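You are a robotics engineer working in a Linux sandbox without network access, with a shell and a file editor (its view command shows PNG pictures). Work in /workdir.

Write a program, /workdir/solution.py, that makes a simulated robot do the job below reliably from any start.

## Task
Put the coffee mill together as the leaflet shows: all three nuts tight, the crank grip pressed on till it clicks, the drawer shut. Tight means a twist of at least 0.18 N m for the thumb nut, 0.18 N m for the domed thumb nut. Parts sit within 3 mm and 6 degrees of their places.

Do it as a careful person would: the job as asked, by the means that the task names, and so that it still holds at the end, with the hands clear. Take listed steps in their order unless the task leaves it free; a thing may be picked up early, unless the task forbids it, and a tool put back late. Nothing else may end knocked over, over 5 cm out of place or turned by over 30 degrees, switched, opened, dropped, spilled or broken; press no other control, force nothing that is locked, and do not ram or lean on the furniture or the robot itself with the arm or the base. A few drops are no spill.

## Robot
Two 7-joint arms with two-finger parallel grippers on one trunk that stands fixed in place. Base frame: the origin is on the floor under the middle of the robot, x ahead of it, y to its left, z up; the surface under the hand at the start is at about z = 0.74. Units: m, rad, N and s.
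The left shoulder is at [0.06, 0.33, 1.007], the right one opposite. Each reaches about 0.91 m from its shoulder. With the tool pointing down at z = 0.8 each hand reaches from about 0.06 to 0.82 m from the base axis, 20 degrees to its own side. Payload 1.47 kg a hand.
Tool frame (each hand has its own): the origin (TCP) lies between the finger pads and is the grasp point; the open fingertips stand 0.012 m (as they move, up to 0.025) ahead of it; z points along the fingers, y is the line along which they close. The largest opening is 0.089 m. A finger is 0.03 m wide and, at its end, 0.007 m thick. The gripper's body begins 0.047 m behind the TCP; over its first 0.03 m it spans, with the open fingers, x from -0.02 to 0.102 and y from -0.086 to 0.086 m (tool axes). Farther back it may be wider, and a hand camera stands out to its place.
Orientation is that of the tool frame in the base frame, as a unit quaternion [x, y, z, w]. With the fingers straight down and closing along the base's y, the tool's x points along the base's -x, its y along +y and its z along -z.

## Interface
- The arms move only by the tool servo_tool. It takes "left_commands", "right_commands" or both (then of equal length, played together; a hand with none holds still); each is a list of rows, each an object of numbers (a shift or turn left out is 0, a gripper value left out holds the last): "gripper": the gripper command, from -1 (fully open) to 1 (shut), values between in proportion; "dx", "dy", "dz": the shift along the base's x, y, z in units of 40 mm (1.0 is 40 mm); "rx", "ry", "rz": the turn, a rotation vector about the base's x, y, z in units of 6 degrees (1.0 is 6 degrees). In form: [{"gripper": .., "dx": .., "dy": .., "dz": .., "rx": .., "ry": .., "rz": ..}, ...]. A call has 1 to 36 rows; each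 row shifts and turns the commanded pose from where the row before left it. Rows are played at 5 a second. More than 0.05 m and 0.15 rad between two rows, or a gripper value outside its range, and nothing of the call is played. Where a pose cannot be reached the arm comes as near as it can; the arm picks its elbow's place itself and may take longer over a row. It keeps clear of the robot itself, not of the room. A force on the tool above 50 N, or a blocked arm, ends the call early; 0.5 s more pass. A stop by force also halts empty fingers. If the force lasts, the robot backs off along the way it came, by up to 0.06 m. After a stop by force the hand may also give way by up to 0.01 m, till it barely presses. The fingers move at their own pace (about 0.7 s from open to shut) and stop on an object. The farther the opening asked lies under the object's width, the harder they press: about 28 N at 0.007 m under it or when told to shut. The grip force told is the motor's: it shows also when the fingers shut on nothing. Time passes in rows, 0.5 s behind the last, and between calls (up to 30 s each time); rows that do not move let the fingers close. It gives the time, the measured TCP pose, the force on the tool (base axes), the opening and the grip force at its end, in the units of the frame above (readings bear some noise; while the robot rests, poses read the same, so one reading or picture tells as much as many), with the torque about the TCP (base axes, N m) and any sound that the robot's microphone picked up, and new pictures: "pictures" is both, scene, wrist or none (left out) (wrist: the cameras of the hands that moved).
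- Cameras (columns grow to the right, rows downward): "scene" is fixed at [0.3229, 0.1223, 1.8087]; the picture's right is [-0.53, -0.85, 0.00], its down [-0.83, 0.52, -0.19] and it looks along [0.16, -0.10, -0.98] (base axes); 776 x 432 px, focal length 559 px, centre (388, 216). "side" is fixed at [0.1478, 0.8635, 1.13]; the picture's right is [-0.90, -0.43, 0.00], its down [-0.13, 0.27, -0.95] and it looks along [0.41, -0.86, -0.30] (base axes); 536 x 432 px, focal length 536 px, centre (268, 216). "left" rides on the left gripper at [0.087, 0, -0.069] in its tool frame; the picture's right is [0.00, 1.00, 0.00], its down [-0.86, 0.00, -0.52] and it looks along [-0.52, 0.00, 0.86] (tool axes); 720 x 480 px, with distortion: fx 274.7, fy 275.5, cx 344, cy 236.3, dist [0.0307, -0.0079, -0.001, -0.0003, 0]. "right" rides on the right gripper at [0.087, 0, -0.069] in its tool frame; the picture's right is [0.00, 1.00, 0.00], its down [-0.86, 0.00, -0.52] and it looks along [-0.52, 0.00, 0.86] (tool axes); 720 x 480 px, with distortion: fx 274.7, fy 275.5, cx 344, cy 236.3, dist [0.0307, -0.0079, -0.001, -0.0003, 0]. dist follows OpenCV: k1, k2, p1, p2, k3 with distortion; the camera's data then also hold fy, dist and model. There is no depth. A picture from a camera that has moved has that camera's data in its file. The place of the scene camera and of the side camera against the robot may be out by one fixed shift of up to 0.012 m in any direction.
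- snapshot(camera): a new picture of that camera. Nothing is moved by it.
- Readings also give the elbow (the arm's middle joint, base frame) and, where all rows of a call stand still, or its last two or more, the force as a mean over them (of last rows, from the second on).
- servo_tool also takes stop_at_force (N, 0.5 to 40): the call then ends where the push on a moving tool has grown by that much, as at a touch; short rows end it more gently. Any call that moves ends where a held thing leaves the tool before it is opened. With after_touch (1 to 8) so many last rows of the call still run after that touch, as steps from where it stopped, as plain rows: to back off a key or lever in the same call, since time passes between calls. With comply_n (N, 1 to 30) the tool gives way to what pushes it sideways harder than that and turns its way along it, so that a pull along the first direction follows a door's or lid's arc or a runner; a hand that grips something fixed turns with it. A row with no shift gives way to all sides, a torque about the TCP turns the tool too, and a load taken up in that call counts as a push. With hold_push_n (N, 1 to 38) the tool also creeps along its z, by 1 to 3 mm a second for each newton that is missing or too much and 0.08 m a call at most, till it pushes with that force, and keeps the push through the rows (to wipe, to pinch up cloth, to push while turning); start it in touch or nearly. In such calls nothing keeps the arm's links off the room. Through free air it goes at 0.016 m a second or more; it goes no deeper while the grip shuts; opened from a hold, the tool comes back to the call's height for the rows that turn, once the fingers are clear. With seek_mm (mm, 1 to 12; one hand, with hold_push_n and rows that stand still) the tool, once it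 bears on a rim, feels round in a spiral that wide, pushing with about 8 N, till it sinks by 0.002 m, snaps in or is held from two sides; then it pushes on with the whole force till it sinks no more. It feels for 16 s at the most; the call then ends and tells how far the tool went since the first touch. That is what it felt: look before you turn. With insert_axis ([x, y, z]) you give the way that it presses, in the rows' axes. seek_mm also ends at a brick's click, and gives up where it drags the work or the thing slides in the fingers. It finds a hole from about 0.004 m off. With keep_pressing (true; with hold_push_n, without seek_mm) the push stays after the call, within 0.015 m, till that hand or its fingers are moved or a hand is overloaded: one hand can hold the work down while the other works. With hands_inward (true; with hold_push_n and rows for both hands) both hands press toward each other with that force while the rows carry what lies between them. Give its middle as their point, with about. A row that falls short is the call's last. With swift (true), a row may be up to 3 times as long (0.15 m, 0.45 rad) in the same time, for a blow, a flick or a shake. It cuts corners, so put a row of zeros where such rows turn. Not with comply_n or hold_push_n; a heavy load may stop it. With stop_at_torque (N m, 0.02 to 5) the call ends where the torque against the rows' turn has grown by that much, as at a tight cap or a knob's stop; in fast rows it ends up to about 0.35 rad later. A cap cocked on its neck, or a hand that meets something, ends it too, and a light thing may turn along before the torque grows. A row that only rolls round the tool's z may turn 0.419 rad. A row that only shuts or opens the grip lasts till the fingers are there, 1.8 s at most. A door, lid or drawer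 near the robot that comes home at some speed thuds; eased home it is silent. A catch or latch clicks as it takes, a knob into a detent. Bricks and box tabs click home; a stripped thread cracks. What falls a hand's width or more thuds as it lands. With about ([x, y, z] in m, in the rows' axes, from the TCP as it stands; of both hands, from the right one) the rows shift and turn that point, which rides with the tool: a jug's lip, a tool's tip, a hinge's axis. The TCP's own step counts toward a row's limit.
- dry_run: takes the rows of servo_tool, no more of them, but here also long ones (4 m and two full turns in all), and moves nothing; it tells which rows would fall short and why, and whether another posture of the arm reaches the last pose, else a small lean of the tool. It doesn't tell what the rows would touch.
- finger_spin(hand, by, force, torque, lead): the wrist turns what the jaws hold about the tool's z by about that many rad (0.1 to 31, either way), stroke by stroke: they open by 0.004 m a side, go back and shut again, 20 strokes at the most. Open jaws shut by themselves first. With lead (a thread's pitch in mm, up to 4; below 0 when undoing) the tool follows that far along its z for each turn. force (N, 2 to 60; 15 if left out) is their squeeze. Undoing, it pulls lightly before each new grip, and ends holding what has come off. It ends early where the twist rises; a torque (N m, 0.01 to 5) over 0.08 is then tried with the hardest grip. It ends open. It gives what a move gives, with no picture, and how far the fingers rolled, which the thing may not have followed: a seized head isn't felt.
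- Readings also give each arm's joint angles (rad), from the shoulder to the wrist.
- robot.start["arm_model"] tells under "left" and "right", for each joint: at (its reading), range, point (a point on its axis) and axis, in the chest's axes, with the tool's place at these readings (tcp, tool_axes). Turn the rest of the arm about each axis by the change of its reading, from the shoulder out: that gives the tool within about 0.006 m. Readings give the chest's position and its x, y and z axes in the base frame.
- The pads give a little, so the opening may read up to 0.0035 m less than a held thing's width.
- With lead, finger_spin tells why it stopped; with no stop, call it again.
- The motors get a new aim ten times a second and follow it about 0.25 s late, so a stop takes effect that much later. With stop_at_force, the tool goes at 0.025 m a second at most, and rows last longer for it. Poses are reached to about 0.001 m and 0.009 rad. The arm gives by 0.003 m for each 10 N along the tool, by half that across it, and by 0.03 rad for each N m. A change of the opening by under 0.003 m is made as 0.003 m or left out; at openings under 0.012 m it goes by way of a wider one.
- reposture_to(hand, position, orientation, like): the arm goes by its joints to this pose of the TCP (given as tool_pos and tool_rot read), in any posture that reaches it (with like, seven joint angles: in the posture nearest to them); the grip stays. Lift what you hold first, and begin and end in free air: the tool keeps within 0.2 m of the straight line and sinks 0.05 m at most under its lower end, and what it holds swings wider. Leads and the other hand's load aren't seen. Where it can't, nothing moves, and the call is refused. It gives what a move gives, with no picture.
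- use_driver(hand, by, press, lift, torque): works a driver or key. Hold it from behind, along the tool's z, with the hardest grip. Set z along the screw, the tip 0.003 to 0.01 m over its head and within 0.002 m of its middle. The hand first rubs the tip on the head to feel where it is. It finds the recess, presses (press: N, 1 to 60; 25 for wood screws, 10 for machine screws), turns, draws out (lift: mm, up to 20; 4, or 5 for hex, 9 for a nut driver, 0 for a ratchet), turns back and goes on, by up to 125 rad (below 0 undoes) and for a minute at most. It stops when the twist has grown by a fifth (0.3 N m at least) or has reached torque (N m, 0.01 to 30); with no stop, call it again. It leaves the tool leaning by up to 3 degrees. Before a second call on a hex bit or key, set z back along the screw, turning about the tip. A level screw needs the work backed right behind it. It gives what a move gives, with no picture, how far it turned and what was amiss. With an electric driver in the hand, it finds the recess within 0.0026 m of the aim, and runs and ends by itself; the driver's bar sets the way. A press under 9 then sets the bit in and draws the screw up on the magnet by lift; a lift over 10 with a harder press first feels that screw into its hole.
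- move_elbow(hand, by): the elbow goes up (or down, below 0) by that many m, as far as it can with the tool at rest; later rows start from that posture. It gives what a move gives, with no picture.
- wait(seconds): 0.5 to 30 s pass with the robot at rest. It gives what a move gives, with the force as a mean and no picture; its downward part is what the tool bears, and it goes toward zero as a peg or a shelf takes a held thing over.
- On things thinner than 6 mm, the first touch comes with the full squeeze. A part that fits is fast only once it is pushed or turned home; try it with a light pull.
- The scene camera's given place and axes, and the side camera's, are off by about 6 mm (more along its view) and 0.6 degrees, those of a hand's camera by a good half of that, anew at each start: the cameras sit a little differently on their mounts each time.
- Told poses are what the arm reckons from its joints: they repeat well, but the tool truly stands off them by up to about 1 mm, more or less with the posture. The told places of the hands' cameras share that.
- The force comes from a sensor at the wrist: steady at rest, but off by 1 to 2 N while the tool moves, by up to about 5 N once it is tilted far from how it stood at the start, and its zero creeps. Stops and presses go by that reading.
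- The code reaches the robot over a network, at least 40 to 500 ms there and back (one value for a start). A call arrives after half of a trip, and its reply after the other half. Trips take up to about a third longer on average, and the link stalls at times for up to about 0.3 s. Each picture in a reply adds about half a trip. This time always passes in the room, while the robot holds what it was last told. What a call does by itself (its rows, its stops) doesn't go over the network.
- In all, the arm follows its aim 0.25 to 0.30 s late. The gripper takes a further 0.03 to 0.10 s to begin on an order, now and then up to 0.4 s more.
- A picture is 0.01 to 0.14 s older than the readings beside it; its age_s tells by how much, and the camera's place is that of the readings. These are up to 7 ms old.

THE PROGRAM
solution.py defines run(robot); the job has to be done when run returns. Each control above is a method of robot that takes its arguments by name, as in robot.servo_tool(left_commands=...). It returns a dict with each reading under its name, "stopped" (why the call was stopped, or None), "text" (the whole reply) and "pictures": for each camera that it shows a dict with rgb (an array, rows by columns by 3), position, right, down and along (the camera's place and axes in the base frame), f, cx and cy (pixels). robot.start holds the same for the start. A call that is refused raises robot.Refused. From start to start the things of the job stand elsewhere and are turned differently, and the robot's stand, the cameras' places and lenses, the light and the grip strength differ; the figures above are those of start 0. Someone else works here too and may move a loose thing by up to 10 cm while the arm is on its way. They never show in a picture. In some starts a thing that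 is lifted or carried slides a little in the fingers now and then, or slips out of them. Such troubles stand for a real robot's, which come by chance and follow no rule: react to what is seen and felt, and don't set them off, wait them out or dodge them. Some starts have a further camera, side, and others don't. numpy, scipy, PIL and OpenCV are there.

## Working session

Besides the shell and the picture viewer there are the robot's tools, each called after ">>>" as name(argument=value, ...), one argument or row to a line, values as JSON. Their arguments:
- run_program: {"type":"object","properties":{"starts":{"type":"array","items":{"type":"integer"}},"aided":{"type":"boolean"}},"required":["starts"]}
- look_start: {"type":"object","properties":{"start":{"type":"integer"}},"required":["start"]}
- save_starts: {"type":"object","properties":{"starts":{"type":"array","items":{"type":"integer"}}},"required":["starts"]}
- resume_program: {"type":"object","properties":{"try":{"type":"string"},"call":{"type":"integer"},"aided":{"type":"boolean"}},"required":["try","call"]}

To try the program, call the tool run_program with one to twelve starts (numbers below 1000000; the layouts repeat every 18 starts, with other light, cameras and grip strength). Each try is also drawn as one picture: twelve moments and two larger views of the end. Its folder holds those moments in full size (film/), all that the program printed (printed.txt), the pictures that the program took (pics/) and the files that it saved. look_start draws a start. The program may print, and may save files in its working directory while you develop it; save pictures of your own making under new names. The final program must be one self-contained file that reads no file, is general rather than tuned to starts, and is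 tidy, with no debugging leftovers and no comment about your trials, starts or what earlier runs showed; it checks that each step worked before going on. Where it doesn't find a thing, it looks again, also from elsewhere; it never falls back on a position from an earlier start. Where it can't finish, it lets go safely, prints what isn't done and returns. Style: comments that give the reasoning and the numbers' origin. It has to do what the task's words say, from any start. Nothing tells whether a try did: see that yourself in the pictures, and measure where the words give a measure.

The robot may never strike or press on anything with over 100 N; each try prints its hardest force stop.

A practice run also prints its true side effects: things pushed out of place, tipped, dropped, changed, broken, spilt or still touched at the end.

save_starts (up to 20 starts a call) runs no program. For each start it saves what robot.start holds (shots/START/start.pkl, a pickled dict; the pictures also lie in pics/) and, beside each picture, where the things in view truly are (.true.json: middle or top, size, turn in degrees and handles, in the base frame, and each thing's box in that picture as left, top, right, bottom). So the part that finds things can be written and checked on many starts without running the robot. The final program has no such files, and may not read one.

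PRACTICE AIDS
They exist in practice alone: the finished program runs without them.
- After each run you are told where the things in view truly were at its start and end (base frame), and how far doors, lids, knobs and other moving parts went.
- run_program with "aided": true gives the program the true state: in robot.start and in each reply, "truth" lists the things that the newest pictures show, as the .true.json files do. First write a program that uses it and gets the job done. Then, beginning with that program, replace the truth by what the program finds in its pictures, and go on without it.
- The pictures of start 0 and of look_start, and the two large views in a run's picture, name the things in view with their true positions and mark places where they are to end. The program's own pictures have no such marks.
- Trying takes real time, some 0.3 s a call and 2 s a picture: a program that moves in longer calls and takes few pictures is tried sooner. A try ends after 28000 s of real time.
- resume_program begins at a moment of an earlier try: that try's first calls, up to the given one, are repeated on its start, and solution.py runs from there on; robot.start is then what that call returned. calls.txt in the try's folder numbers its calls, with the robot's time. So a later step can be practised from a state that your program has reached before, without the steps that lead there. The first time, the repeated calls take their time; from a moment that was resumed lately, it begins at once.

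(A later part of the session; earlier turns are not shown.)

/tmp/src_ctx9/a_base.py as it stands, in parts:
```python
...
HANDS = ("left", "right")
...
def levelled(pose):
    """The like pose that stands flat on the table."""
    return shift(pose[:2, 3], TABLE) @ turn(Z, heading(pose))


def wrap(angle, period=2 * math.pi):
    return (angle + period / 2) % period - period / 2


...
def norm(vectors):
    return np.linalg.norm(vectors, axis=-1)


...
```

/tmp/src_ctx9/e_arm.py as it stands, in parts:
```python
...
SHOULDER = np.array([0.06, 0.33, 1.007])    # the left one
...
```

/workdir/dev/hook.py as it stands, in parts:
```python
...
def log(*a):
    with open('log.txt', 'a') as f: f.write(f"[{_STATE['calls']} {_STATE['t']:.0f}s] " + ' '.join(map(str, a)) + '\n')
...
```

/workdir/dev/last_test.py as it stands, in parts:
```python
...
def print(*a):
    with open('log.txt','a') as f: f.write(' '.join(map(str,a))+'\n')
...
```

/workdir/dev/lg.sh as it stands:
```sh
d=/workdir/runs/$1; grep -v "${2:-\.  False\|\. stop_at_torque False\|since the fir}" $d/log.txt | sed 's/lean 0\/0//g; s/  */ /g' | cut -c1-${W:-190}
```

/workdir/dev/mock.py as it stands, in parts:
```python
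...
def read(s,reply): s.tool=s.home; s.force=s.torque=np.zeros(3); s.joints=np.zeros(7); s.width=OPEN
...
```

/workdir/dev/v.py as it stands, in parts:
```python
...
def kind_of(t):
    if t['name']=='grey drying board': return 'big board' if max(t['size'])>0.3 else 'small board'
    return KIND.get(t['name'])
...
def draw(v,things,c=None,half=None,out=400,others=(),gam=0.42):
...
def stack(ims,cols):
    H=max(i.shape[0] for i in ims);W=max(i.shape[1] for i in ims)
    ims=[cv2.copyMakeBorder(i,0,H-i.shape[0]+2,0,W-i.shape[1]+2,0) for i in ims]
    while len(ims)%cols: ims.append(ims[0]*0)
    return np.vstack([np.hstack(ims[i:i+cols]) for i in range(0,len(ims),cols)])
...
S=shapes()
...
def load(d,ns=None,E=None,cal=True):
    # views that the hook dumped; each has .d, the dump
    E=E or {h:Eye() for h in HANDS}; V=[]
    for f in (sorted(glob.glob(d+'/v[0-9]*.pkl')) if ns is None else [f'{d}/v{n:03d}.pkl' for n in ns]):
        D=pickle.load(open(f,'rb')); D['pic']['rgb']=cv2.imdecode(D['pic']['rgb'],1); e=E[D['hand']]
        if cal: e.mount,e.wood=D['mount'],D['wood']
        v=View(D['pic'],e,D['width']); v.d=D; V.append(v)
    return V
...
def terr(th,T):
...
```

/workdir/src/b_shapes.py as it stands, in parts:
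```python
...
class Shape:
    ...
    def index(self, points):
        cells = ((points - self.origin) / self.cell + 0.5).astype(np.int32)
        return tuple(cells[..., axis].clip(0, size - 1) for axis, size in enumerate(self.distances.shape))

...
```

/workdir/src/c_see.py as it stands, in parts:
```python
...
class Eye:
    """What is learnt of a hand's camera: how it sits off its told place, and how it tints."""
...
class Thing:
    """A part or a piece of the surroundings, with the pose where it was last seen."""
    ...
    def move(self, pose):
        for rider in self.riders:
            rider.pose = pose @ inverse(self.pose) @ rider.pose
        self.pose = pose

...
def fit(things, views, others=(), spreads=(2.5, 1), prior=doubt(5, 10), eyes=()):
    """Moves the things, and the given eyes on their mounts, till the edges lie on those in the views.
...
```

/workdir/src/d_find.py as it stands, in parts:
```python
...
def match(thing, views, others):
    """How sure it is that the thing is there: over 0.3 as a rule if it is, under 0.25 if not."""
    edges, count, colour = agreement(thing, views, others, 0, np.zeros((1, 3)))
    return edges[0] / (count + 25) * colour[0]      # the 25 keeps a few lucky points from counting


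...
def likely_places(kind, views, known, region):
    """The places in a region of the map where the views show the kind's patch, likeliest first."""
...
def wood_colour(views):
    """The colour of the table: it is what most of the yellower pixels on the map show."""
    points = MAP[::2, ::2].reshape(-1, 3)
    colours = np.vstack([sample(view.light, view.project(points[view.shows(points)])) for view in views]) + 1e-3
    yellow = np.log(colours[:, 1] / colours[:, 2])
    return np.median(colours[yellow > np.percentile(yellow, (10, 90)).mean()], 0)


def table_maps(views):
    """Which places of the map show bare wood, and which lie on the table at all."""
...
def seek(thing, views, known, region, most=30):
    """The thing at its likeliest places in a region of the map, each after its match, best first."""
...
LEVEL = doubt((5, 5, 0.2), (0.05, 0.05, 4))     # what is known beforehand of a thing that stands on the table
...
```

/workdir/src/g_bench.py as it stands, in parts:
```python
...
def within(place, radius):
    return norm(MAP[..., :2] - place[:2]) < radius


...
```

>>> run_program(
  starts=[72,73,74,77,78,81,86,89],
  aided=true,
)

```text
start 72: the program ran to its end; ended at 2717 s after 1508 calls; force stops 0; side effects: none; picture: runs/035_start72/film.png
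truly, at the start (base frame, m): coffee mill body middle [0.597, 0.098, 0.791], turned 82.0 degrees; burr spindle middle [0.447, -0.031, 0.808], turned -178.0 degrees; ring burr middle [0.642, -0.049, 0.758], turned 78.0 degrees; red hopper middle [0.568, -0.275, 0.772], turned -90.0 degrees; white bush middle [0.61, 0.423, 0.754], turned 25.0 degrees; thrust washer middle [0.425, -0.2, 0.744], turned -95.0 degrees; crank middle [0.468, -0.23, 0.765], turned 92.0 degrees; grounds drawer middle [0.49, 0.403, 0.772], turned 159.0 degrees; thumb nut middle [0.636, 0.311, 0.756], turned -63.0 degrees; thumb nut middle [0.591, 0.246, 0.756], turned -65.0 degrees; domed thumb nut middle [0.446, -0.125, 0.759], turned 116.0 degrees; crank grip middle [0.509, -0.112, 0.765], turned 163.0 degrees; grey drying board middle [0.54, -0.185, 0.748], turned -90.0 degrees
truly, at the end (base frame, m): coffee mill body middle [0.477, 0.113, 0.791], turned 177.0 degrees; burr spindle middle [0.477, 0.113, 0.864], turned 169.0 degrees; ring burr middle [0.477, 0.112, 0.824], turned -178.0 degrees; red hopper middle [0.477, 0.113, 0.85], turned 178.0 degrees; white bush middle [0.477, 0.113, 0.88], turned 10.0 degrees; thrust washer middle [0.477, 0.113, 0.89], turned 35.0 degrees; crank middle [0.434, 0.115, 0.903], turned 177.0 degrees; grounds drawer middle [0.478, 0.134, 0.777], turned 177.0 degrees; thumb nut middle [0.423, 0.063, 0.839], turned -160.0 degrees; thumb nut middle [0.532, 0.162, 0.839], turned -62.0 degrees; domed thumb nut middle [0.475, 0.113, 0.923], turned 111.0 degrees; crank grip middle [0.391, 0.117, 0.914], turned -155.0 degrees; grey drying board middle [0.57, 0.34, 0.744], turned -90.0 degrees; grey drying board middle [0.54, -0.185, 0.748], turned -90.0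 degrees
Trouble: the mill's body doesn't show
Trouble: the crank doesn't go on
done

start 73: the program ran to its end; ended at 1855 s after 1032 calls; force stops 0; side effects: none; picture: runs/035_start73/film.png
truly, at the start (base frame, m): coffee mill body middle [0.638, 0.2, 0.791], turned -88.0 degrees; burr spindle middle [0.515, 0.064, 0.808], turned 31.0 degrees; ring burr middle [0.621, 0.024, 0.76], turned 170.0 degrees; red hopper middle [0.618, -0.175, 0.772], turned -90.0 degrees; white bush middle [0.529, 0.438, 0.75], turned 108.0 degrees; thrust washer middle [0.65, -0.056, 0.752], turned 96.0 degrees; crank middle [0.483, -0.157, 0.753], turned 88.0 degrees; grounds drawer middle [0.692, 0.53, 0.772], turned -46.0 degrees; thumb nut middle [0.568, 0.543, 0.756], turned 102.0 degrees; thumb nut middle [0.66, 0.32, 0.748], turned -27.0 degrees; domed thumb nut middle [0.473, 0.001, 0.751], turned 63.0 degrees; crank grip middle [0.709, -0.069, 0.757], turned -76.0 degrees; grey drying board middle [0.59, -0.085, 0.748], turned -90.0 degrees
truly, at the end (base frame, m): coffee mill body middle [0.497, 0.2, 0.791], turned -172.0 degrees; burr spindle middle [0.496, 0.2, 0.864], turned 61.0 degrees; ring burr middle [0.497, 0.201, 0.824], turned 90.0 degrees; red hopper middle [0.497, 0.201, 0.85], turned -172.0 degrees; white bush middle [0.496, 0.201, 0.88], turned 84.0 degrees; thrust washer middle [0.496, 0.201, 0.89], turned 117.0 degrees; crank middle [0.454, 0.194, 0.903], turned -171.0 degrees; grounds drawer middle [0.495, 0.222, 0.777], turned -172.0 degrees; thumb nut middle [0.541, 0.259, 0.839], turned 112.0 degrees; thumb nut middle [0.453, 0.141, 0.839], turned -154.0 degrees; domed thumb nut middle [0.495, 0.201, 0.923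], turned 64.0 degrees; crank grip middle [0.411, 0.187, 0.914], turned -20.0 degrees; grey drying board middle [0.629, 0.468, 0.744], turned -84.0 degrees
Trouble: the grip is no longer where it was
done

start 74: the program ran to its end; ended at 1741 s after 967 calls; force stops 0; side effects: none; picture: runs/035_start74/film.png
truly, at the start (base frame, m): coffee mill body middle [0.66, 0.114, 0.791], turned 108.0 degrees; burr spindle middle [0.546, -0.011, 0.8], turned 163.0 degrees; ring burr middle [0.695, -0.031, 0.76], turned 13.0 degrees; red hopper middle [0.683, -0.284, 0.772], turned -91.0 degrees; white bush middle [0.747, 0.336, 0.754], turned -97.0 degrees; thrust washer middle [0.742, -0.146, 0.752], turned 116.0 degrees; crank middle [0.549, -0.136, 0.754], turned 95.0 degrees; grounds drawer middle [0.601, 0.403, 0.772], turned 104.0 degrees; thumb nut middle [0.75, 0.378, 0.756], turned 80.0 degrees; thumb nut middle [0.609, 0.301, 0.756], turned 164.0 degrees; domed thumb nut middle [0.523, -0.258, 0.751], turned -114.0 degrees; crank grip middle [0.655, -0.172, 0.765], turned 170.0 degrees
truly, at the end (base frame, m): coffee mill body middle [0.542, 0.132, 0.791], turned -178.0 degrees; burr spindle middle [0.541, 0.132, 0.864], turned 174.0 degrees; ring burr middle [0.542, 0.132, 0.824], turned -141.0 degrees; red hopper middle [0.542, 0.132, 0.85], turned -178.0 degrees; white bush middle [0.542, 0.132, 0.88], turned -132.0 degrees; thrust washer middle [0.541, 0.132, 0.89], turned 148.0 degrees; crank middle [0.499, 0.13, 0.903], turned -178.0 degrees; grounds drawer middle [0.542, 0.153, 0.777], turned -178.0 degrees; thumb nut middle [0.492, 0.078, 0.839], turned -114.0 degrees; thumb nut middle [0.593, 0.185, 0.839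], turned 82.0 degrees; domed thumb nut middle [0.54, 0.132, 0.923], turned -14.0 degrees; crank grip middle [0.455, 0.128, 0.914], turned -142.0 degrees
done

start 77: the program ran to its end; ended at 2312 s after 1356 calls; force stops 0; side effects: none; picture: runs/035_start77/film.png
truly, at the start (base frame, m): coffee mill body middle [0.633, 0.224, 0.791], turned 47.0 degrees; burr spindle middle [0.464, 0.092, 0.8], turned -126.0 degrees; ring burr middle [0.658, 0.07, 0.756], turned 158.0 degrees; red hopper middle [0.589, -0.174, 0.772], turned -86.0 degrees; white bush middle [0.468, 0.368, 0.75], turned 59.0 degrees; thrust washer middle [0.556, 0.002, 0.752], turned 9.0 degrees; crank middle [0.5, -0.172, 0.764], turned -86.0 degrees; grounds drawer middle [0.521, 0.496, 0.772], turned -109.0 degrees; thumb nut middle [0.638, 0.528, 0.756], turned -110.0 degrees; thumb nut middle [0.682, 0.385, 0.752], turned -95.0 degrees; domed thumb nut middle [0.451, -0.143, 0.752], turned 176.0 degrees; crank grip middle [0.478, -0.036, 0.765], turned 28.0 degrees; grey drying board middle [0.554, -0.086, 0.748], turned -86.0 degrees
truly, at the end (base frame, m): coffee mill body middle [0.548, 0.203, 0.791], turned -148.0 degrees; burr spindle middle [0.547, 0.203, 0.864], turned -156.0 degrees; ring burr middle [0.547, 0.204, 0.824], turned -94.0 degrees; red hopper middle [0.547, 0.203, 0.85], turned -147.0 degrees; white bush middle [0.546, 0.203, 0.88], turned 40.0 degrees; thrust washer middle [0.546, 0.203, 0.89], turned -19.0 degrees; crank middle [0.51, 0.18, 0.903], turned -147.0 degrees; grounds drawer middle [0.537, 0.222, 0.777], turned -148.0 degrees; thumb nut middle [0.532, 0.131, 0.839], turned 129.0 degrees; thumb nut middle [0.564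, 0.275, 0.839], turned 122.0 degrees; domed thumb nut middle [0.545, 0.202, 0.923], turned -109.0 degrees; crank grip middle [0.474, 0.156, 0.914], turned 67.0 degrees; grey drying board middle [0.572, 0.453, 0.744], turned -91.0 degrees
Trouble: stopped in row 5 (left hand): the held thing left the tool; the commanded pose is now the measured one
Trouble: stopped in row 5 (left hand): the held thing left the tool; the commanded pose is now the measured one
Trouble: the fingers missed the crank's end
done

start 78: the program ran to its end; ended at 1972 s after 1130 calls; force stops 0; side effects: none; picture: runs/035_start78/film.png
truly, at the start (base frame, m): coffee mill body middle [0.718, 0.201, 0.791], turned 15.0 degrees; burr spindle middle [0.608, 0.127, 0.754], turned 132.0 degrees; ring burr middle [0.753, 0.027, 0.757], turned -159.0 degrees; red hopper middle [0.668, -0.175, 0.772], turned -90.0 degrees; white bush middle [0.55, 0.439, 0.749], turned -93.0 degrees; thrust washer middle [0.653, -0.054, 0.752], turned 87.0 degrees; crank middle [0.519, -0.043, 0.754], turned 119.0 degrees; grounds drawer middle [0.743, 0.53, 0.772], turned -131.0 degrees; thumb nut middle [0.583, 0.375, 0.756], turned 20.0 degrees; thumb nut middle [0.691, 0.405, 0.756], turned -177.0 degrees; domed thumb nut middle [0.552, -0.143, 0.759], turned 25.0 degrees; crank grip middle [0.752, -0.063, 0.757], turned 164.0 degrees; grey drying board middle [0.663, 0.442, 0.744], turned -88.0 degrees; grey drying board middle [0.64, -0.085, 0.748], turned -90.0 degrees
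truly, at the end (base frame, m): coffee mill body middle [0.55, 0.177, 0.791], turned -175.0 degrees; burr spindle middle [0.549, 0.177, 0.864], turned 177.0 degrees; ring burr middle [0.549, 0.177, 0.824], turned -38.0 degrees; red hopper middle [0.549, 0.177, 0.85], turned -174.0 degrees; white bush middle [0.549, 0.176, 0.88], turned -123.0 degrees; thrust washer middle [0.549, 0.176, 0.89], turned 106.0 degrees; crank middle [0.506, 0.172, 0.903], turned -174.0 degrees; grounds drawer middle [0.548, 0.198, 0.777], turned -175.0 degrees; thumb nut middle [0.503, 0.12, 0.839], turned -106.0 degrees; thumb nut middle [0.597, 0.233, 0.839], turned -143.0 degrees; domed thumb nut middle [0.547, 0.176, 0.923], turned -16.0 degrees; crank grip middle [0.463, 0.168, 0.914], turned -166.0 degrees; grey drying board middle [0.663, 0.442, 0.744], turned -88.0 degrees
done

start 81: the program ran to its end; ended at 2412 s after 1214 calls; force stops 0; side effects: none; picture: runs/035_start81/film.png
truly, at the start (base frame, m): coffee mill body middle [0.547, 0.199, 0.791], turned -89.0 degrees; burr spindle middle [0.389, 0.068, 0.8], turned 18.0 degrees; ring burr middle [0.612, 0.048, 0.758], turned 160.0 degrees; red hopper middle [0.536, -0.174, 0.772], turned -90.0 degrees; white bush middle [0.493, 0.329, 0.749], turned -11.0 degrees; thrust washer middle [0.493, -0.077, 0.752], turned 87.0 degrees; crank middle [0.497, 0.017, 0.757], turned 95.0 degrees; grounds drawer middle [0.624, 0.527, 0.772], turned -151.0 degrees; thumb nut middle [0.631, 0.344, 0.751], turned 76.0 degrees; thumb nut middle [0.577, 0.404, 0.756], turned 111.0 degrees; domed thumb nut middle [0.37, -0.055, 0.751], turned -135.0 degrees; crank grip middle [0.594, -0.071, 0.765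], turned -7.0 degrees; grey drying board middle [0.535, 0.445, 0.744], turned -94.0 degrees; grey drying board middle [0.508, -0.084, 0.748], turned -90.0 degrees
truly, at the end (base frame, m): coffee mill body middle [0.5, 0.197, 0.791], turned -173.0 degrees; burr spindle middle [0.499, 0.197, 0.864], turned 64.0 degrees; ring burr middle [0.5, 0.197, 0.824], turned -87.0 degrees; red hopper middle [0.5, 0.197, 0.85], turned 7.0 degrees; white bush middle [0.499, 0.197, 0.88], turned 138.0 degrees; thrust washer middle [0.499, 0.197, 0.89], turned 161.0 degrees; crank middle [0.457, 0.19, 0.903], turned -170.0 degrees; grounds drawer middle [0.498, 0.218, 0.777], turned -173.0 degrees; thumb nut middle [0.546, 0.254, 0.839], turned -56.0 degrees; thumb nut middle [0.455, 0.139, 0.839], turned -49.0 degrees; domed thumb nut middle [0.498, 0.197, 0.923], turned 7.0 degrees; crank grip middle [0.414, 0.182, 0.914], turned 56.0 degrees; grey drying board middle [0.535, 0.445, 0.744], turned -94.0 degrees; red napkin middle [0.658, -0.372, 0.761], its own corners [[0.663, -0.352, 0.741], [0.754, -0.396, 0.742], [0.721, -0.29, 0.741], [0.557, -0.334, 0.741]], 33% lying open
Trouble: the crank doesn't go on
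Trouble: the drawer doesn't go into its slot
Trouble: stopped in row 12 (left hand): the held thing left the tool; the commanded pose is now the measured one
done

start 86: the program ran to its end; ended at 1673 s after 971 calls; force stops 0; side effects: none; picture: runs/035_start86/film.png
truly, at the start (base frame, m): coffee mill body middle [0.635, 0.095, 0.791], turned -80.0 degrees; burr spindle middle [0.485, -0.065, 0.809], turned -90.0 degrees; ring burr middle [0.585, -0.06, 0.76], turned -90.0 degrees; red hopper middle [0.568, -0.275, 0.772], turned -90.0 degrees; white bush middle [0.512, 0.378, 0.754], turned -91.0 degrees; thrust washer middle [0.59, -0.145, 0.752], turned -90.0 degrees; crank middle [0.634, -0.152, 0.758], turned -141.0 degrees; grounds drawer middle [0.615, 0.406, 0.772], turned 96.0 degrees; thumb nut middle [0.561, 0.317, 0.756], turned -168.0 degrees; thumb nut middle [0.627, 0.225, 0.752], turned 173.0 degrees; domed thumb nut middle [0.433, -0.132, 0.752], turned -92.0 degrees; crank grip middle [0.506, -0.172, 0.765], turned -108.0 degrees; grey drying board middle [0.559, 0.344, 0.744], turned -93.0 degrees; grey drying board middle [0.54, -0.185, 0.748], turned -90.0 degrees
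truly, at the end (base frame, m): coffee mill body middle [0.479, 0.104, 0.791], turned -172.0 degrees; burr spindle middle [0.478, 0.104, 0.864], turned -60.0 degrees; ring burr middle [0.478, 0.104, 0.824], turned 91.0 degrees; red hopper middle [0.478, 0.104, 0.85], turned -172.0 degrees; white bush middle [0.478, 0.104, 0.88], turned -124.0 degrees; thrust washer middle [0.478, 0.104, 0.89], turned 10.0 degrees; crank middle [0.435, 0.097, 0.903], turned -171.0 degrees; grounds drawer middle [0.477, 0.125, 0.777], turned -172.0 degrees; thumb nut middle [0.435, 0.045, 0.839], turned 135.0 degrees; thumb nut middle [0.523, 0.163, 0.839], turned 147.0 degrees; domed thumb nut middle [0.476, 0.104, 0.923], turned -43.0 degrees; crank grip middle [0.393, 0.091, 0.914], turned -89.0 degrees; grey drying board middle [0.559, 0.344, 0.744], turned -93.0 degrees; grey drying board middle [0.54, -0.185, 0.748], turned -90.0 degrees
done

start 89: the program ran to its end; ended at 1752 s after 967 calls; force stops 0; side effects: none; picture: runs/035_start89/film.png
truly, at the start (base frame, m): coffee mill body middle [0.666, 0.217, 0.791], turned 23.0 degrees; burr spindle middle [0.485, 0.035, 0.809], turned -90.0 degrees; ring burr middle [0.596, 0.066, 0.76], turned 46.0 degrees; red hopper middle [0.568, -0.175, 0.772], turned -90.0 degrees; white bush middle [0.677, 0.415, 0.75], turned 102.0 degrees; thrust washer middle [0.595, -0.068, 0.752], turned -69.0 degrees; crank middle [0.423, -0.131, 0.749], turned -89.0 degrees; grounds drawer middle [0.527, 0.549, 0.771], turned -89.0 degrees; thumb nut middle [0.508, 0.436, 0.756], turned -172.0 degrees; thumb nut middle [0.691, 0.356, 0.752], turned -87.0 degrees; domed thumb nut middle [0.469, -0.053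, 0.759], turned -160.0 degrees; crank grip middle [0.535, -0.045, 0.765], turned -90.0 degrees; grey drying board middle [0.54, -0.085, 0.748], turned -90.0 degrees; grey drying board middle [0.574, 0.438, 0.744], turned -89.0 degrees; red napkin middle [0.708, -0.371, 0.761], its own corners [[0.713, -0.352, 0.741], [0.804, -0.395, 0.742], [0.771, -0.29, 0.741], [0.607, -0.334, 0.741]], 33% lying open
truly, at the end (base frame, m): coffee mill body middle [0.492, 0.201, 0.791], turned -164.0 degrees; burr spindle middle [0.492, 0.201, 0.864], turned -111.0 degrees; ring burr middle [0.492, 0.201, 0.824], turned 111.0 degrees; red hopper middle [0.492, 0.201, 0.85], turned -165.0 degrees; white bush middle [0.492, 0.201, 0.88], turned 101.0 degrees; thrust washer middle [0.492, 0.201, 0.89], turned -10.0 degrees; crank middle [0.451, 0.188, 0.903], turned -163.0 degrees; grounds drawer middle [0.487, 0.222, 0.777], turned -164.0 degrees; thumb nut middle [0.456, 0.137, 0.839], turned 17.0 degrees; thumb nut middle [0.528, 0.265, 0.839], turned 109.0 degrees; domed thumb nut middle [0.491, 0.2, 0.923], turned -174.0 degrees; crank grip middle [0.409, 0.175, 0.914], turned -66.0 degrees; grey drying board middle [0.574, 0.438, 0.744], turned -89.0 degrees
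done
```

```bash
cd /workdir; W=150 sh dev/lg.sh 035_start72 | sed -n '1,14p'; W=170 sh dev/lg.sh 035_start72 xxxx| sed -n '/STEP 9/,/STEP 10/p' | awk '/about,hold/{n++; if(n%6!=1) next} {print}' | head -60
```

```text
[0 0s] STEP 0 find the parts cpu 6
[42 75s] TROUBLE in survey the mill's body doesn't show
[95 211s] close spindle 0.46 err [ 0.4 0.6 -0. ] 
[105 232s] close dome 0.46 err [0.5 0.5 0.2] 
[105 232s] survey body [597. 99. 792.] | hopper [ 568. -274. 772.] | leaflet [848. 122. 871.] | big board [ 540. -185. 748.] | small board [569. 342. 
[105 232s] STEP 1 stand the body ready cpu 139
[114 256s] mill [596.7 99.4] err [-0.3 1.4 0.4] yaw 0.4
[115 256s] plan body l t0 s-73 > l t0 s33 0+0+1
[125 274s] picked w 46.6 F [-0.1 0.3 -8.7]
[134 287s] . stop_at_force True [ 0.7 0.6 -19.4] z 842.1 yaw -178 F [-1.7 1.2 -4.8] Tz 0.06 w 46.6
[136 291s] put [481. 106. 740.] lean 0 held 0.46 [ 0.5 -0.2 -0.8] [0.5 0.4 0.7]
[143 305s] mill [480.2 106.3] err [0.2 1.3 0.3] yaw 0.3
[143 305s] STEP 2 fit the spindle cpu 142
[152 325s] close spindle 0.50 err [ 0.6 1.6 -0.5] 
[1061 1805s] STEP 9 fit the crank cpu 207
[1070 1825s] close crank 0.53 err [ 0.2 -0.2 0.6] lean 8/8 yaw -0.1
[1071 1825s] plan crank r t8 s-96 > r t0 s-49 1+1+1
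[1085 1860s] picked w 21.8 F [ 0. -0.4 -1.7]
[1089 1868s] sight held 0.50 [ 0. 0.1 -0.3] [ 0.2 -0.2 -0.6] err [-0. -0.3 0.3] lean 1/0 yaw 0.1 | base 0.48 err [1.6 0.1 0.9] yaw 0.4 rel [-1.6 -0.3 -0.6]
[1093 1872s] sight held 0.51 [ 0.1 0.1 -0.4] [ 0.1 -0.1 -0.6] err [0.2 0.6 1.1] lean 0/1 yaw 0.1 | base 0.47 err [1.7 0.1 1.2] yaw 0.6 rel [-1.5 0.5 -0.1]
[1098 1882s] . stop_at_force True [ -0.1 1.4 -19.8] z 942.8 yaw 177 F [ 0. -0.6 -0.5] Tz 0.03 w 21.8
[1099 1884s] . about,hold_push_n,insert_axis False [ 0.7 -0.9 -0.1] z 942.7 yaw 171 F [-0.7 -0.7 2.5] Tz 0.03 w 21.8
[1105 1895s] . about,hold_push_n,insert_axis False [ 0.3 -0.1 0. ] z 942.7 yaw 147 F [-0.6 -1.1 2.4] Tz 0.03 w 21.8
[1111 1906s] . about,hold_push_n,insert_axis False [0.5 0.1 0. ] z 942.7 yaw -177 F [-0.2 -0.1 2. ] Tz 0.03 w 21.8
[1117 1923s] ! servo_tool {'stopped': 'stopped in row 3 (right hand): it sank and bears again, or is held from two sides; the commanded pose is now the measured one', 'th
[1117 1923s] . seek_mm,hold_push_n,insert_axis True [-0.6 -1.1 -0.3] z 941.3 yaw -147 F [-0.3 -0.1 0. ] Tz 0.05 w 21.8
[1117 1923s] work_in False [-1.4 -1.1 16.4] F [-0.3 -0.1 0. ]
[1121 1927s] sight held 0.52 [ 0.1 0.1 -0.4] [-0.1 0.2 -0.6] err [0.1 0.1 0.5] lean 1/1 yaw 0.6 | base 0.50 err [1.4 0.1 1.3] yaw 0.5 rel [-1.3 0. -0.8]
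[1124 1931s] sight held 0.53 [ 0. 0.1 -0.3] [ 0. 0.2 -0.6] err [-0.2 0.2 0.6] yaw -0.3 | base 0.49 err [1.8 0.2 1.5] yaw 0.6 rel [-2. 0.1 -0.9]
[1127 1938s] . stop_at_force True [ 0.5 -0.2 -19.7] z 942.9 yaw 177 F [-0.3 -0.9 -0.3] Tz 0.04 w 21.8
[1128 1940s] . about,hold_push_n,insert_axis False [-0.3 0.1 0. ] z 942.9 yaw 171 F [-0.3 -1.3 2.6] Tz 0.05 w 21.8
[1134 1951s] . about,hold_push_n,insert_axis False [0.2 0. 0. ] z 942.9 yaw 147 F [-0.4 -1. 2.1] Tz 0.04 w 21.8
[1140 1963s] . about,hold_push_n,insert_axis False [0. 0.1 0. ] z 942.9 yaw -177 F [0.2 0.2 2.5] Tz 0.03 w 21.8
[1146 1981s] ! servo_tool {'stopped': 'stopped in row 3 (right hand): it sank and bears again, or is held from two sides; the commanded pose is now the measured one', 'th
[1146 1981s] . seek_mm,hold_push_n,insert_axis True [-0.4 -2.2 -1.3] z 941.6 yaw -146 F [-0.3 0.2 -0.1] Tz 0.05 w 21.8
[1146 1981s] work_in False [-1.3 -1.6 16.4] F [-0.3 0.2 -0.1]
[1150 1985s] sight held 0.53 [ 0.2 0.1 -0.5] [ 0. 0.5 -0.6] err [-0.3 0.1 0.5] yaw 0.5 | base 0.50 err [1.5 0.1 1.6] yaw 0.6 rel [-1.8 0. -1. ]
[1156 1992s] sight held 0.51 [ 0.1 0.1 -0.3] [-0. 0.5 -0.6] err [ 0.2 -0.3 0.3] lean 0/1 yaw 0.5 | base 0.50 err [ 1.5 -0. 1.6] yaw 0.5 rel [-1.3 -0.3 -1.3]
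[1159 1999s] . stop_at_force True [ -0.1 -0.7 -20.1] z 942.8 yaw 177 F [-0.2 -0.8 -0.6] Tz 0.04 w 21.8
[1160 2001s] . about,hold_push_n,insert_axis False [-0.1 0.3 0. ] z 942.8 yaw 171 F [-0.4 -0.6 2.4] Tz 0.04 w 21.8
[1166 2012s] . about,hold_push_n,insert_axis False [0.1 0. 0. ] z 942.8 yaw 147 F [-0.2 -0.4 2. ] Tz 0.04 w 21.8
[1172 2024s] . about,hold_push_n,insert_axis False [ 0. 0.4 -0.1] z 942.6 yaw -177 F [0.1 0.2 1.8] Tz 0.04 w 21.8
[1178 2042s] ! servo_tool {'stopped': 'stopped in row 3 (right hand): it sank and bears again, or is held from two sides; the commanded pose is now the measured one', 'th
[1178 2042s] . seek_mm,hold_push_n,insert_axis True [-1. 1.1 -1.1] z 941.4 yaw -147 F [ 0. -0.6 -0.5] Tz 0.05 w 21.8
[1178 2042s] work_in False [-1.3 0.5 16. ] F [ 0. -0.6 -0.5]
[1178 2042s] TROUBLE in mount the crank doesn't go on
[1199 2088s] sight held 0.54 [ 0.7 0.1 -0.7] [ 0.2 2.9 -0.8] err [0.7 0. 1.1] lean 2/2 yaw -0.1 | base 0.48 err [ 1.7 -0. 1. ] yaw 0.5 rel [-1. 0. 0.2]
[1205 2095s] sight held 0.53 [ 0.8 0.1 -0.8] [ 0.3 3. -0.8] err [0. 0.6 0.7] yaw -0.3 | base 0.48 err [2. 0. 1.2] yaw 0.6 rel [-2. 0.5 -0.4]
[1210 2104s] . stop_at_force True [ 0.2 0.1 -19.2] z 942.3 yaw 177 F [ 0.2 -0.2 -0.4] Tz 0.05 w 21.8
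[1211 2106s] . about,hold_push_n,insert_axis False [ 0.4 -0.6 0.1] z 942.4 yaw 171 F [-0.2 -0.4 2.5] Tz 0.04 w 21.8
[1217 2118s] . about,hold_push_n,insert_axis False [-0.1 -0.1 -0.1] z 942.5 yaw 147 F [ 0.2 -0.5 1.9] Tz 0.04 w 21.8
[1223 2129s] . about,hold_push_n,insert_axis False [ 0.6 -0.2 0. ] z 942.7 yaw -177 F [0. 0.6 2.7] Tz 0.03 w 21.8
[1229 2147s] ! servo_tool {'stopped': 'stopped in row 3 (right hand): it sank and bears again, or is held from two sides; the commanded pose is now the measured one', 'th
[1229 2147s] . seek_mm,hold_push_n,insert_axis True [-1.8 -1.6 -1.2] z 941.4 yaw -147 F [-0.2 1. -0.4] Tz 0.03 w 21.8
[1229 2147s] work_in False [-1.4 -1.6 17.2] F [-0.2 1. -0.4]
[1233 2151s] sight held 0.53 [ 1.1 0.1 -1.2] [ 0.3 3.3 -0.8] err [0.2 0.2 1.2] yaw 0.5 | base 0.47 err [ 2. -0. 1.4] yaw 0.8 rel [-1.8 0.2 -0.2]
[1238 2157s] sight held 0.52 [ 1.2 0.2 -1.3] [ 0.2 3.4 -0.8] err [ 1.1 -0.1 1.2] lean 1/1 yaw -0.1 | base 0.47 err [ 2.1 -0.1 1.4] yaw 0.7 rel [-1. -0. -0.2]
[1243 2166s] . stop_at_force True [ 0. 1. -20.3] z 942.1 yaw 177 F [-0.2 0.1 -0.5] Tz 0.04 w 21.8
[1244 2168s] . about,hold_push_n,insert_axis False [ 0.1 -0.2 -6.6] z 935.5 yaw 171 F [-0.5 0.1 -1.4] Tz 0.04 w 21.8
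[1245 2171s] . stop_at_force True [ -0.2 0.2 -10.9] z 924.6 yaw 171 F [-0.4 0. -0.3] Tz 0.04 w 21.8
[1245 2171s] work_in True [0. 0.3 0.6] F [-0.4 0. -0.3]
[1255 2189s] seated True crank 0.51 [-1.5 -0.6 2.1] [-1. -2. -0.] | mill 0.46 err [1.6 0. 0.1] yaw 0.5
[1255 2189s] STEP 10 fit the dome cpu 229
```

```bash
cd /workdir; for d in runs/035_*; do echo $d; grep "screwed" $d/log.txt | sed -E 's/.*screwed ([0-9]+) s*/\1 /' | tr '\n' '|'; echo; done
```

```text
runs/035_start72
38 S 6 11 8 5 13 18 17 26 29|452 6 5 5 6 6 6 8 7 7 7 6 8 7 8 7 7 7 7 7 7 7 8 7 3sssssssS 0 1 1 1 0 2 2 1 3 6 12 14 11 10 3 10 14 21 21 26 25 29|28 S 0 16 13 13 10 6 10 20 22 26|
runs/035_start73
41 S 15 12 12 6 4 4 13 20 22 17 21 28|52 S 20 22 22 14 18 14 10 8 4 7 13 21 22 29|28 S 0 9 2 11 17 19 21 23 26 27|
runs/035_start74
32 S 27|43 S 11 11 9 5 -1 12 12 19 18 21 24 23 30|23 S 2 16 26 28 31|
runs/035_start77
47 S 16 19 21 22 25 27 22 21 20 17 15 11 8 3 14 20 26 28|54 S 2 2 1 2 2 1 2 2 1 3 5 8 7 10 8 13 19 23 24 26 32|47 S 0 9 8 8 9 10 11 11 13 12 13 12 14 17 16 17 17 19 19 19 21 21 23 24 24 24 25 25 27|
runs/035_start78
46 S 17 23 23 26 26 25 20 16 19 16 7 11 5 15 18 25 31|56 S 3 1 1 1 2 2 4 5 5 12 0 7 5 14 14 19 22 21 26 31|37 S 1 9 10 13 15 18 15 16 15 13 7 8 17 20 22 24 27 27 30|
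runs/035_start81
35 S 17 24 25 28 28 31|42 S 15 13 12 -3 -3 14 23 27 30|28 S 2 16 18 21 23 21 27 30|
runs/035_start86
46 S 17 21 24 26 27 26 18 17 19 16 10 12 4 13 25 26 32|43 S 2 2 2 4 4 4 11 18 20 23 25 27 31|33 S 17 21 22 21 19 18 15 12 7 9 16 24 25 27 30|
runs/035_start89
33 S 21 24 24 29|39 S 7 11 18 17 22 29|29 S 0 5 9 14 13 17 19 21 22 26 27|
```

```bash
cd /workdir; W=160 sh dev/lg.sh 035_start77 | sed -n '/STEP 10/,/STEP 11/p' | grep -v sight | head -30; echo; W=160 sh dev/lg.sh 035_start81 | sed -n '/STEP 9/,/STEP 10/p' | grep "sight\|work_in" | sed -E 's/held.*\| base/base/' | head -20;  W=160 sh dev/lg.sh 035_start81 | sed -n '/STEP 12/,$p'
```

```text
[1010 1718s] STEP 10 fit the dome cpu 370
[1023 1740s] close dome 0.42 err [ 0.5 -0.8 -0.2] lean 10/9
[1027 1751s] plan dome l t10 s-79 > l t0 s1 2+1+3
[1037 1765s] picked w 24.8 F [-0.3 1. -1.1]
[1048 1779s] . stop_at_force True [ 0.6 0.5 -10.3] z 952.5 yaw 166 F [-0.6 1.1 -1.1] Tz -0.01 w 24.8
[1049 1797s] . seek_mm,hold_push_n,insert_axis False [-1.9 2.4 -3.6] z 948.9 yaw 166 F [0.5 0.6 1.9] Tz 0.0 w 24.4
[1050 1798s] . stop_at_force True [ 0. -0.2 0. ] z 948.9 yaw 166 F [0.1 0.9 0.2] Tz 0.0 w 24.4
[1050 1798s] work_in True [-1.1 1.8 -0.5] F [0.1 0.9 0.2]
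[1058 1810s] crank at 1.3 err [ 1.1 -1.2 0.8] lean 0/3 yaw 1.8
[1058 1810s] seated True dome 0.48 [-1.4 -0.7 -0.4] [ 0. -0. -0.] | mill 0.38 err [-0.1 -0.1 0.1] yaw 0.5
[1073 1831s] TROUBLE in fork_crank the fingers missed the crank's end
[1096 1868s] crank at -8.4 err [ 0.5 -1.8 0.5] lean 1/3 yaw 2.1
[1096 1868s] seated True dome 0.50 [-1.7 -0.7 -0.1] [ 0. -1. 0.] | mill 0.34 err [-0.2 -0.2 0.3] yaw 0.5
[1109 1887s] fork r t75 s-16 [-1.45 -0.8 2.4 2.26 0.41 -0.88 0.39]
[1109 1887s] stroke 120
[1183 2014s] screwed 47 sssssssssssssssssS 0 9 8 8 9 10 11 11 13 12 13 12 14 17 16 17 17 19 19 19 21 21 23 24 24 24 25 25 27
[1198 2040s] crank at 0.6 err [-0.4 -1.1 0.3] lean 1/0 yaw -0.0
[1198 2040s] seated True dome 0.48 [-1.2 0.5 -0.3] [0. 0. 0.] | mill 0.41 err [ 0.7 -0.7 0.4] yaw 0.4
[1198 2040s] STEP 11 press the grip on cpu 393

[673 1393s] sight base 0.52 err [0.6 0.3 0.7] yaw -0.3 rel [-0.8 -0.8 0.7]
[679 1399s] sight base 0.53 err [1.2 0. 1. ] yaw -0.2 rel [-1.1 -1.4 -0.5]
[703 1458s] work_in False [-2.9 3. 18.5] F [-1.8 -4. 2.7]
[707 1461s] sight base 0.54 err [1.2 0.3 1.3] yaw -0.3 rel [-0.5 -0.7 -0.1]
[713 1468s] sight base 0.53 err [ 0.9 -0. 1.4] yaw -0.3 rel [-0.9 -0.3 -1. ]
[737 1515s] work_in False [-0.4 0.7 17. ] F [-2.1 -0.4 0.3]
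[741 1519s] sight base 0.53 err [0.9 0.1 1.5] yaw -0.2 rel [-0.5 -0.8 -1.1]
[743 1521s] sight base 0.54 err [0.4 0.3 1.4] yaw -0.2 rel [-0.2 -1. -0.8]
[767 1571s] work_in False [-0.8 -1.6 16.1] F [-1.4 -0.2 0.5]
[788 1612s] sight base 0.54 err [1. 0.5 0.9] yaw -0.3 rel [-0.8 -1.4 -0.2]
[791 1615s] sight base 0.52 err [0.9 0.3 1.1] yaw -0.3 rel [-0.9 -0.6 -0.7]
[796 1631s] work_in True [-1.3 -0.7 -0.1] F [-1.4 -0.1 0.4]
[1043 2117s] STEP 12 put the drawer in cpu 262
[1052 2136s] close drawer 0.42 err [ 0.1 -0.8 0.1] yaw 0.1
[1053 2136s] plan drawer l t0 s97 > l t0 s102 1+2+0
[1069 2172s] picked w 4.0 F [-0.8 -0.4 -0.7]
[1081 2192s] . stop_at_force True [ 1.2 -8. -0.5] z 802.2 yaw -83 F [-1.2 0.1 -0.5] Tz -0.02 w 4.0
[1087 2199s] . stop_at_force True [ 1.7 -8. 0.4] z 802.5 yaw -83 F [-1.2 1.1 -0.3] Tz -0.06 w 4.0
[1090 2203s] . stop_at_force True [ 1.4 -7.6 0.2] z 803.1 yaw -83 F [-1.1 1.1 -0.7] Tz -0.08 w 4.0
[1094 2208s] . stop_at_force True [ 1.5 -8.1 0.5] z 803.1 yaw -83 F [-1. 0.6 -0.4] Tz -0.03 w 4.0
[1100 2214s] . stop_at_force True [ 1. -8.2 0.7] z 803.3 yaw -83 F [-0.8 1.1 -0.4] Tz -0.01 w 4.0
[1103 2218s] . stop_at_force True [ 2.2 -7.5 0.8] z 803.7 yaw -83 F [-0.9 1.2 -0.6] Tz -0.07 w 4.0
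[1108 2224s] . stop_at_force True [ 1.8 -7.9 -0.5] z 802.4 yaw -83 F [-0.9 0.9 -1. ] Tz -0.07 w 4.0
[1114 2232s] . stop_at_force True [ 0.8 -8.1 -0.5] z 802.8 yaw -83 F [-1.2 1. -0.3] Tz -0.05 w 4.0
[1120 2239s] . stop_at_force True [ 1.1 -8.6 0.5] z 802.4 yaw -83 F [-1. 0.8 -0.2] Tz 0.0 w 4.0
[1121 2240s] TROUBLE in install_drawer the drawer doesn't go into its slot
[1124 2245s] ! servo_tool {'stopped': 'stopped in row 12 (left hand): the held thing left the tool; the commanded pose is now the measured one', 'heard': 'thud'
[1124 2245s] TROUBLE in back_off stopped in row 12 (left hand): the held thing left the tool; the commanded pose is now the measured one
[1147 2289s] close drawer 0.49 err [-0.9 -0.1 -0.2] lean 4/4 yaw 0.0
[1148 2289s] plan drawer l t4 s2 > l t0 s103 1+3+0
[1162 2320s] picked w 4.0 F [-1. 0. -0.5]
[1172 2338s] . stop_at_force True [ 1.7 -21.7 -0.6] z 799.5 yaw -83 F [-0.7 0.5 -0.3] Tz 0.1 w 4.0
[1178 2346s] . stop_at_force True [ 1.6 -21.2 -0.4] z 799.2 yaw -83 F [-0.8 0.5 -0.4] Tz 0.07 w 4.0
[1185 2360s] . stop_at_force True [ 0.2 0. -3.6] z 796.0 yaw -83 F [-1. -0.3 0.4] Tz 0.02 w 4.0
[1198 2385s] . stop_at_force True [ 8.9 -67.5 9.6] z 790.8 yaw -83 F [-1.5 1.1 0.4] Tz 0.11 w 0.0
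[1207 2398s] seated True drawer 0.40 [-0.3 -0.9 0.1] [-0. 0. 0.] | mill 0.42 err [1.1 0.2 0.1] yaw -0.4
[1214 2412s] END cpu 294
```

```bash
cd /workdir; cat > /tmp/a.py <<'E'
exec(open('/workdir/dev/v.py').read())
for d in sorted(glob.glob('/workdir/runs/035_*')):
    last=None; out=[]
    for f in sorted(glob.glob(d+'/v[0-9]*.pkl')):
        D=pickle.load(open(f,'rb')); t=[t for t in D['truth'] if kind_of(t)=='body']
        if not t: continue
        c=np.r_[np.array(t[0]['centre'][:2])*1000,t[0]['yaw']]
        if last is not None and (norm(c[:2]-last[:2])>2.5 or abs(wrap(c[2]-last[2],360))>1.5): out.append(f"{D['label'][0][:4]}-{D['label'][1]}:{norm(c[:2]-last[:2]):.0f}/{wrap(c[2]-last[2],360):.0f}")
        last=c
    print(d[-2:],*out)
E
python /tmp/a.py
```

```text
72 put-None:116/98 seat-nut:9/-5
73 put-None:139/-81 seat-nut:5/-3
74 put-None:116/-101 orie-None:2/-2 put-None:1/-179 seat-nut:8/-3
77 put-None:92/76 put-None:1/-178 orie-None:3/-2 put-None:1/-178 put-None:1/-179 put-None:1/-179 orie-None:1/-2 pick-body:4/1 put-None:5/90 orie-None:3/0 seat-ring:3/0 seat-nut:5/-2 seat-dome:11/1
78 put-None:169/175 seat-nut:10/-5
81 put-None:41/-81 orie-None:0/2 seat-ring:7/0 seat-nut:8/-3 seat-dome:2/-2
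86 put-None:154/-91 seat-nut:7/-2
89 put-None:168/179 seat-nut:5/-4 seat-nut:7/-3
```

```bash
cd /workdir; cat > /tmp/a.py <<'E'
exec(open('/workdir/dev/v.py').read())
for d in sorted(glob.glob('/workdir/runs/03[135]_*')):
    out=[]
    try: L=open(d+'/log.txt').read()
    except: continue
    if 'STEP 10' not in L: continue
    L=L[L.index('STEP 9'):L.index('STEP 10')]
    for f in sorted(glob.glob(d+'/v[0-9]*.pkl')):
        D=pickle.load(open(f,'rb'))
        if D['label'][0]=='sight' and D['held']=='crank':
            T={kind_of(t):t for t in D['truth']}
            if 'spindle' in T and 'crank' in T: out.append(f"{T['spindle']['yaw']:.0f}({wrap(T['spindle']['yaw']-T['crank']['yaw'],60):.0f})")
    print(d[-11:],*out[1::2],'| sweeps',L.count('about,hold'),'seeks',L.count('. seek_mm'))
E
python /tmp/a.py
```

```text
031_start40 18(2) | sweeps 0 seeks 0
031_start42 -113(-8) | sweeps 7 seeks 0
031_start43 -55(-10) | sweeps 10 seeks 0
031_start47 -140(29) | sweeps 5 seeks 0
031_start49 70(0) | sweeps 0 seeks 0
031_start52 3(-4) | sweeps 0 seeks 0
031_start53 -51(-13) | sweeps 2 seeks 0
033_start61 -52(4) | sweeps 0 seeks 0
033_start62 139(2) | sweeps 0 seeks 0
033_start66 -118(-27) | sweeps 4 seeks 0
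033_start69 -98(1) | sweeps 0 seeks 0
033_start70 13(5) | sweeps 1 seeks 0
035_start72 168(-9) 168(-10) 167(-10) 167(-11) 167(-10) | sweeps 73 seeks 4
035_start73 40(-29) | sweeps 5 seeks 0
035_start74 165(-17) | sweeps 10 seeks 0
035_start77 -169(-21) | sweeps 3 seeks 0
035_start78 -153(21) | sweeps 15 seeks 0
035_start81 65(-4) 68(-1) 67(-2) 68(-1) | sweeps 54 seeks 4
035_start86 -46(6) -46(6) | sweeps 32 seeks 1
035_start89 -105(1) | sweeps 0 seeks 0
```

```bash
cd /workdir; cat > /tmp/a.py <<'E'
exec(open('/workdir/dev/v.py').read())
d='/workdir/runs/035_start72'
for ns in (range(12),range(12,24)):
    E={h:Eye() for h in HANDS}; V=load(d,ns,E,cal=False)
    for h in HANDS: E[h].wood=wood_colour([v for v in V if v.eye is E[h]])
    bare,top=table_maps(V); near=top&(within(SHOULDER,0.84)|within(SHOULDER*(1,-1,1),0.84))
    T=[t for v in V for t in v.d['truth']]
    print(likely_places('body',V,[],near)[:4].round(3))
    F=seek(Thing('body',S['body'],np.eye(4)),V,[],near); print([(round(s,2),terr(b,T)[1]) for s,b in F[:-1]])
    b=F[0][1]; b.move(levelled(b.pose)); fit([b],V,(),(6,3,1.5,1),LEVEL,list(E.values())); print(match(b,V,()),terr(b,T)[1])
    if ns[0]==0: cv2.imwrite('/workdir/view/a.png',stack([draw(v,[b],out=240) for v in V],6))
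E
python /tmp/a.py
```

```text
[[ 0.652 -0.413  0.74 ]
 [ 0.499  0.37   0.74 ]
 [ 0.64   0.13   0.74 ]
 [ 0.598  0.103  0.74 ]]
[(np.float64(0.18), (np.float64(14.636152418196165), 0.1937593109605018)), (np.float64(0.06), (np.float64(539.1112617111453), -136.05033462394135)), (np.float64(0.05), (np.float64(293.16601747824524), 77.29491005409295))]
0.2590538183395998 (np.float64(13.077922717942407), 0.033298621863650624)
[[ 0.637 -0.404  0.74 ]
 [ 0.598  0.106  0.74 ]
 [ 0.505  0.376  0.74 ]
 [ 0.643  0.124  0.74 ]]
[(np.float64(0.25), (np.float64(5.04756478447923), 0.22675229536559982)), (np.float64(0.05), (np.float64(521.5174395929199), -78.45752408013216)), (np.float64(0.04), (np.float64(290.7514083638716), -82.59450032847577))]
0.516352701328676 (np.float64(0.5057577669659881), 0.2517019510533487)
```

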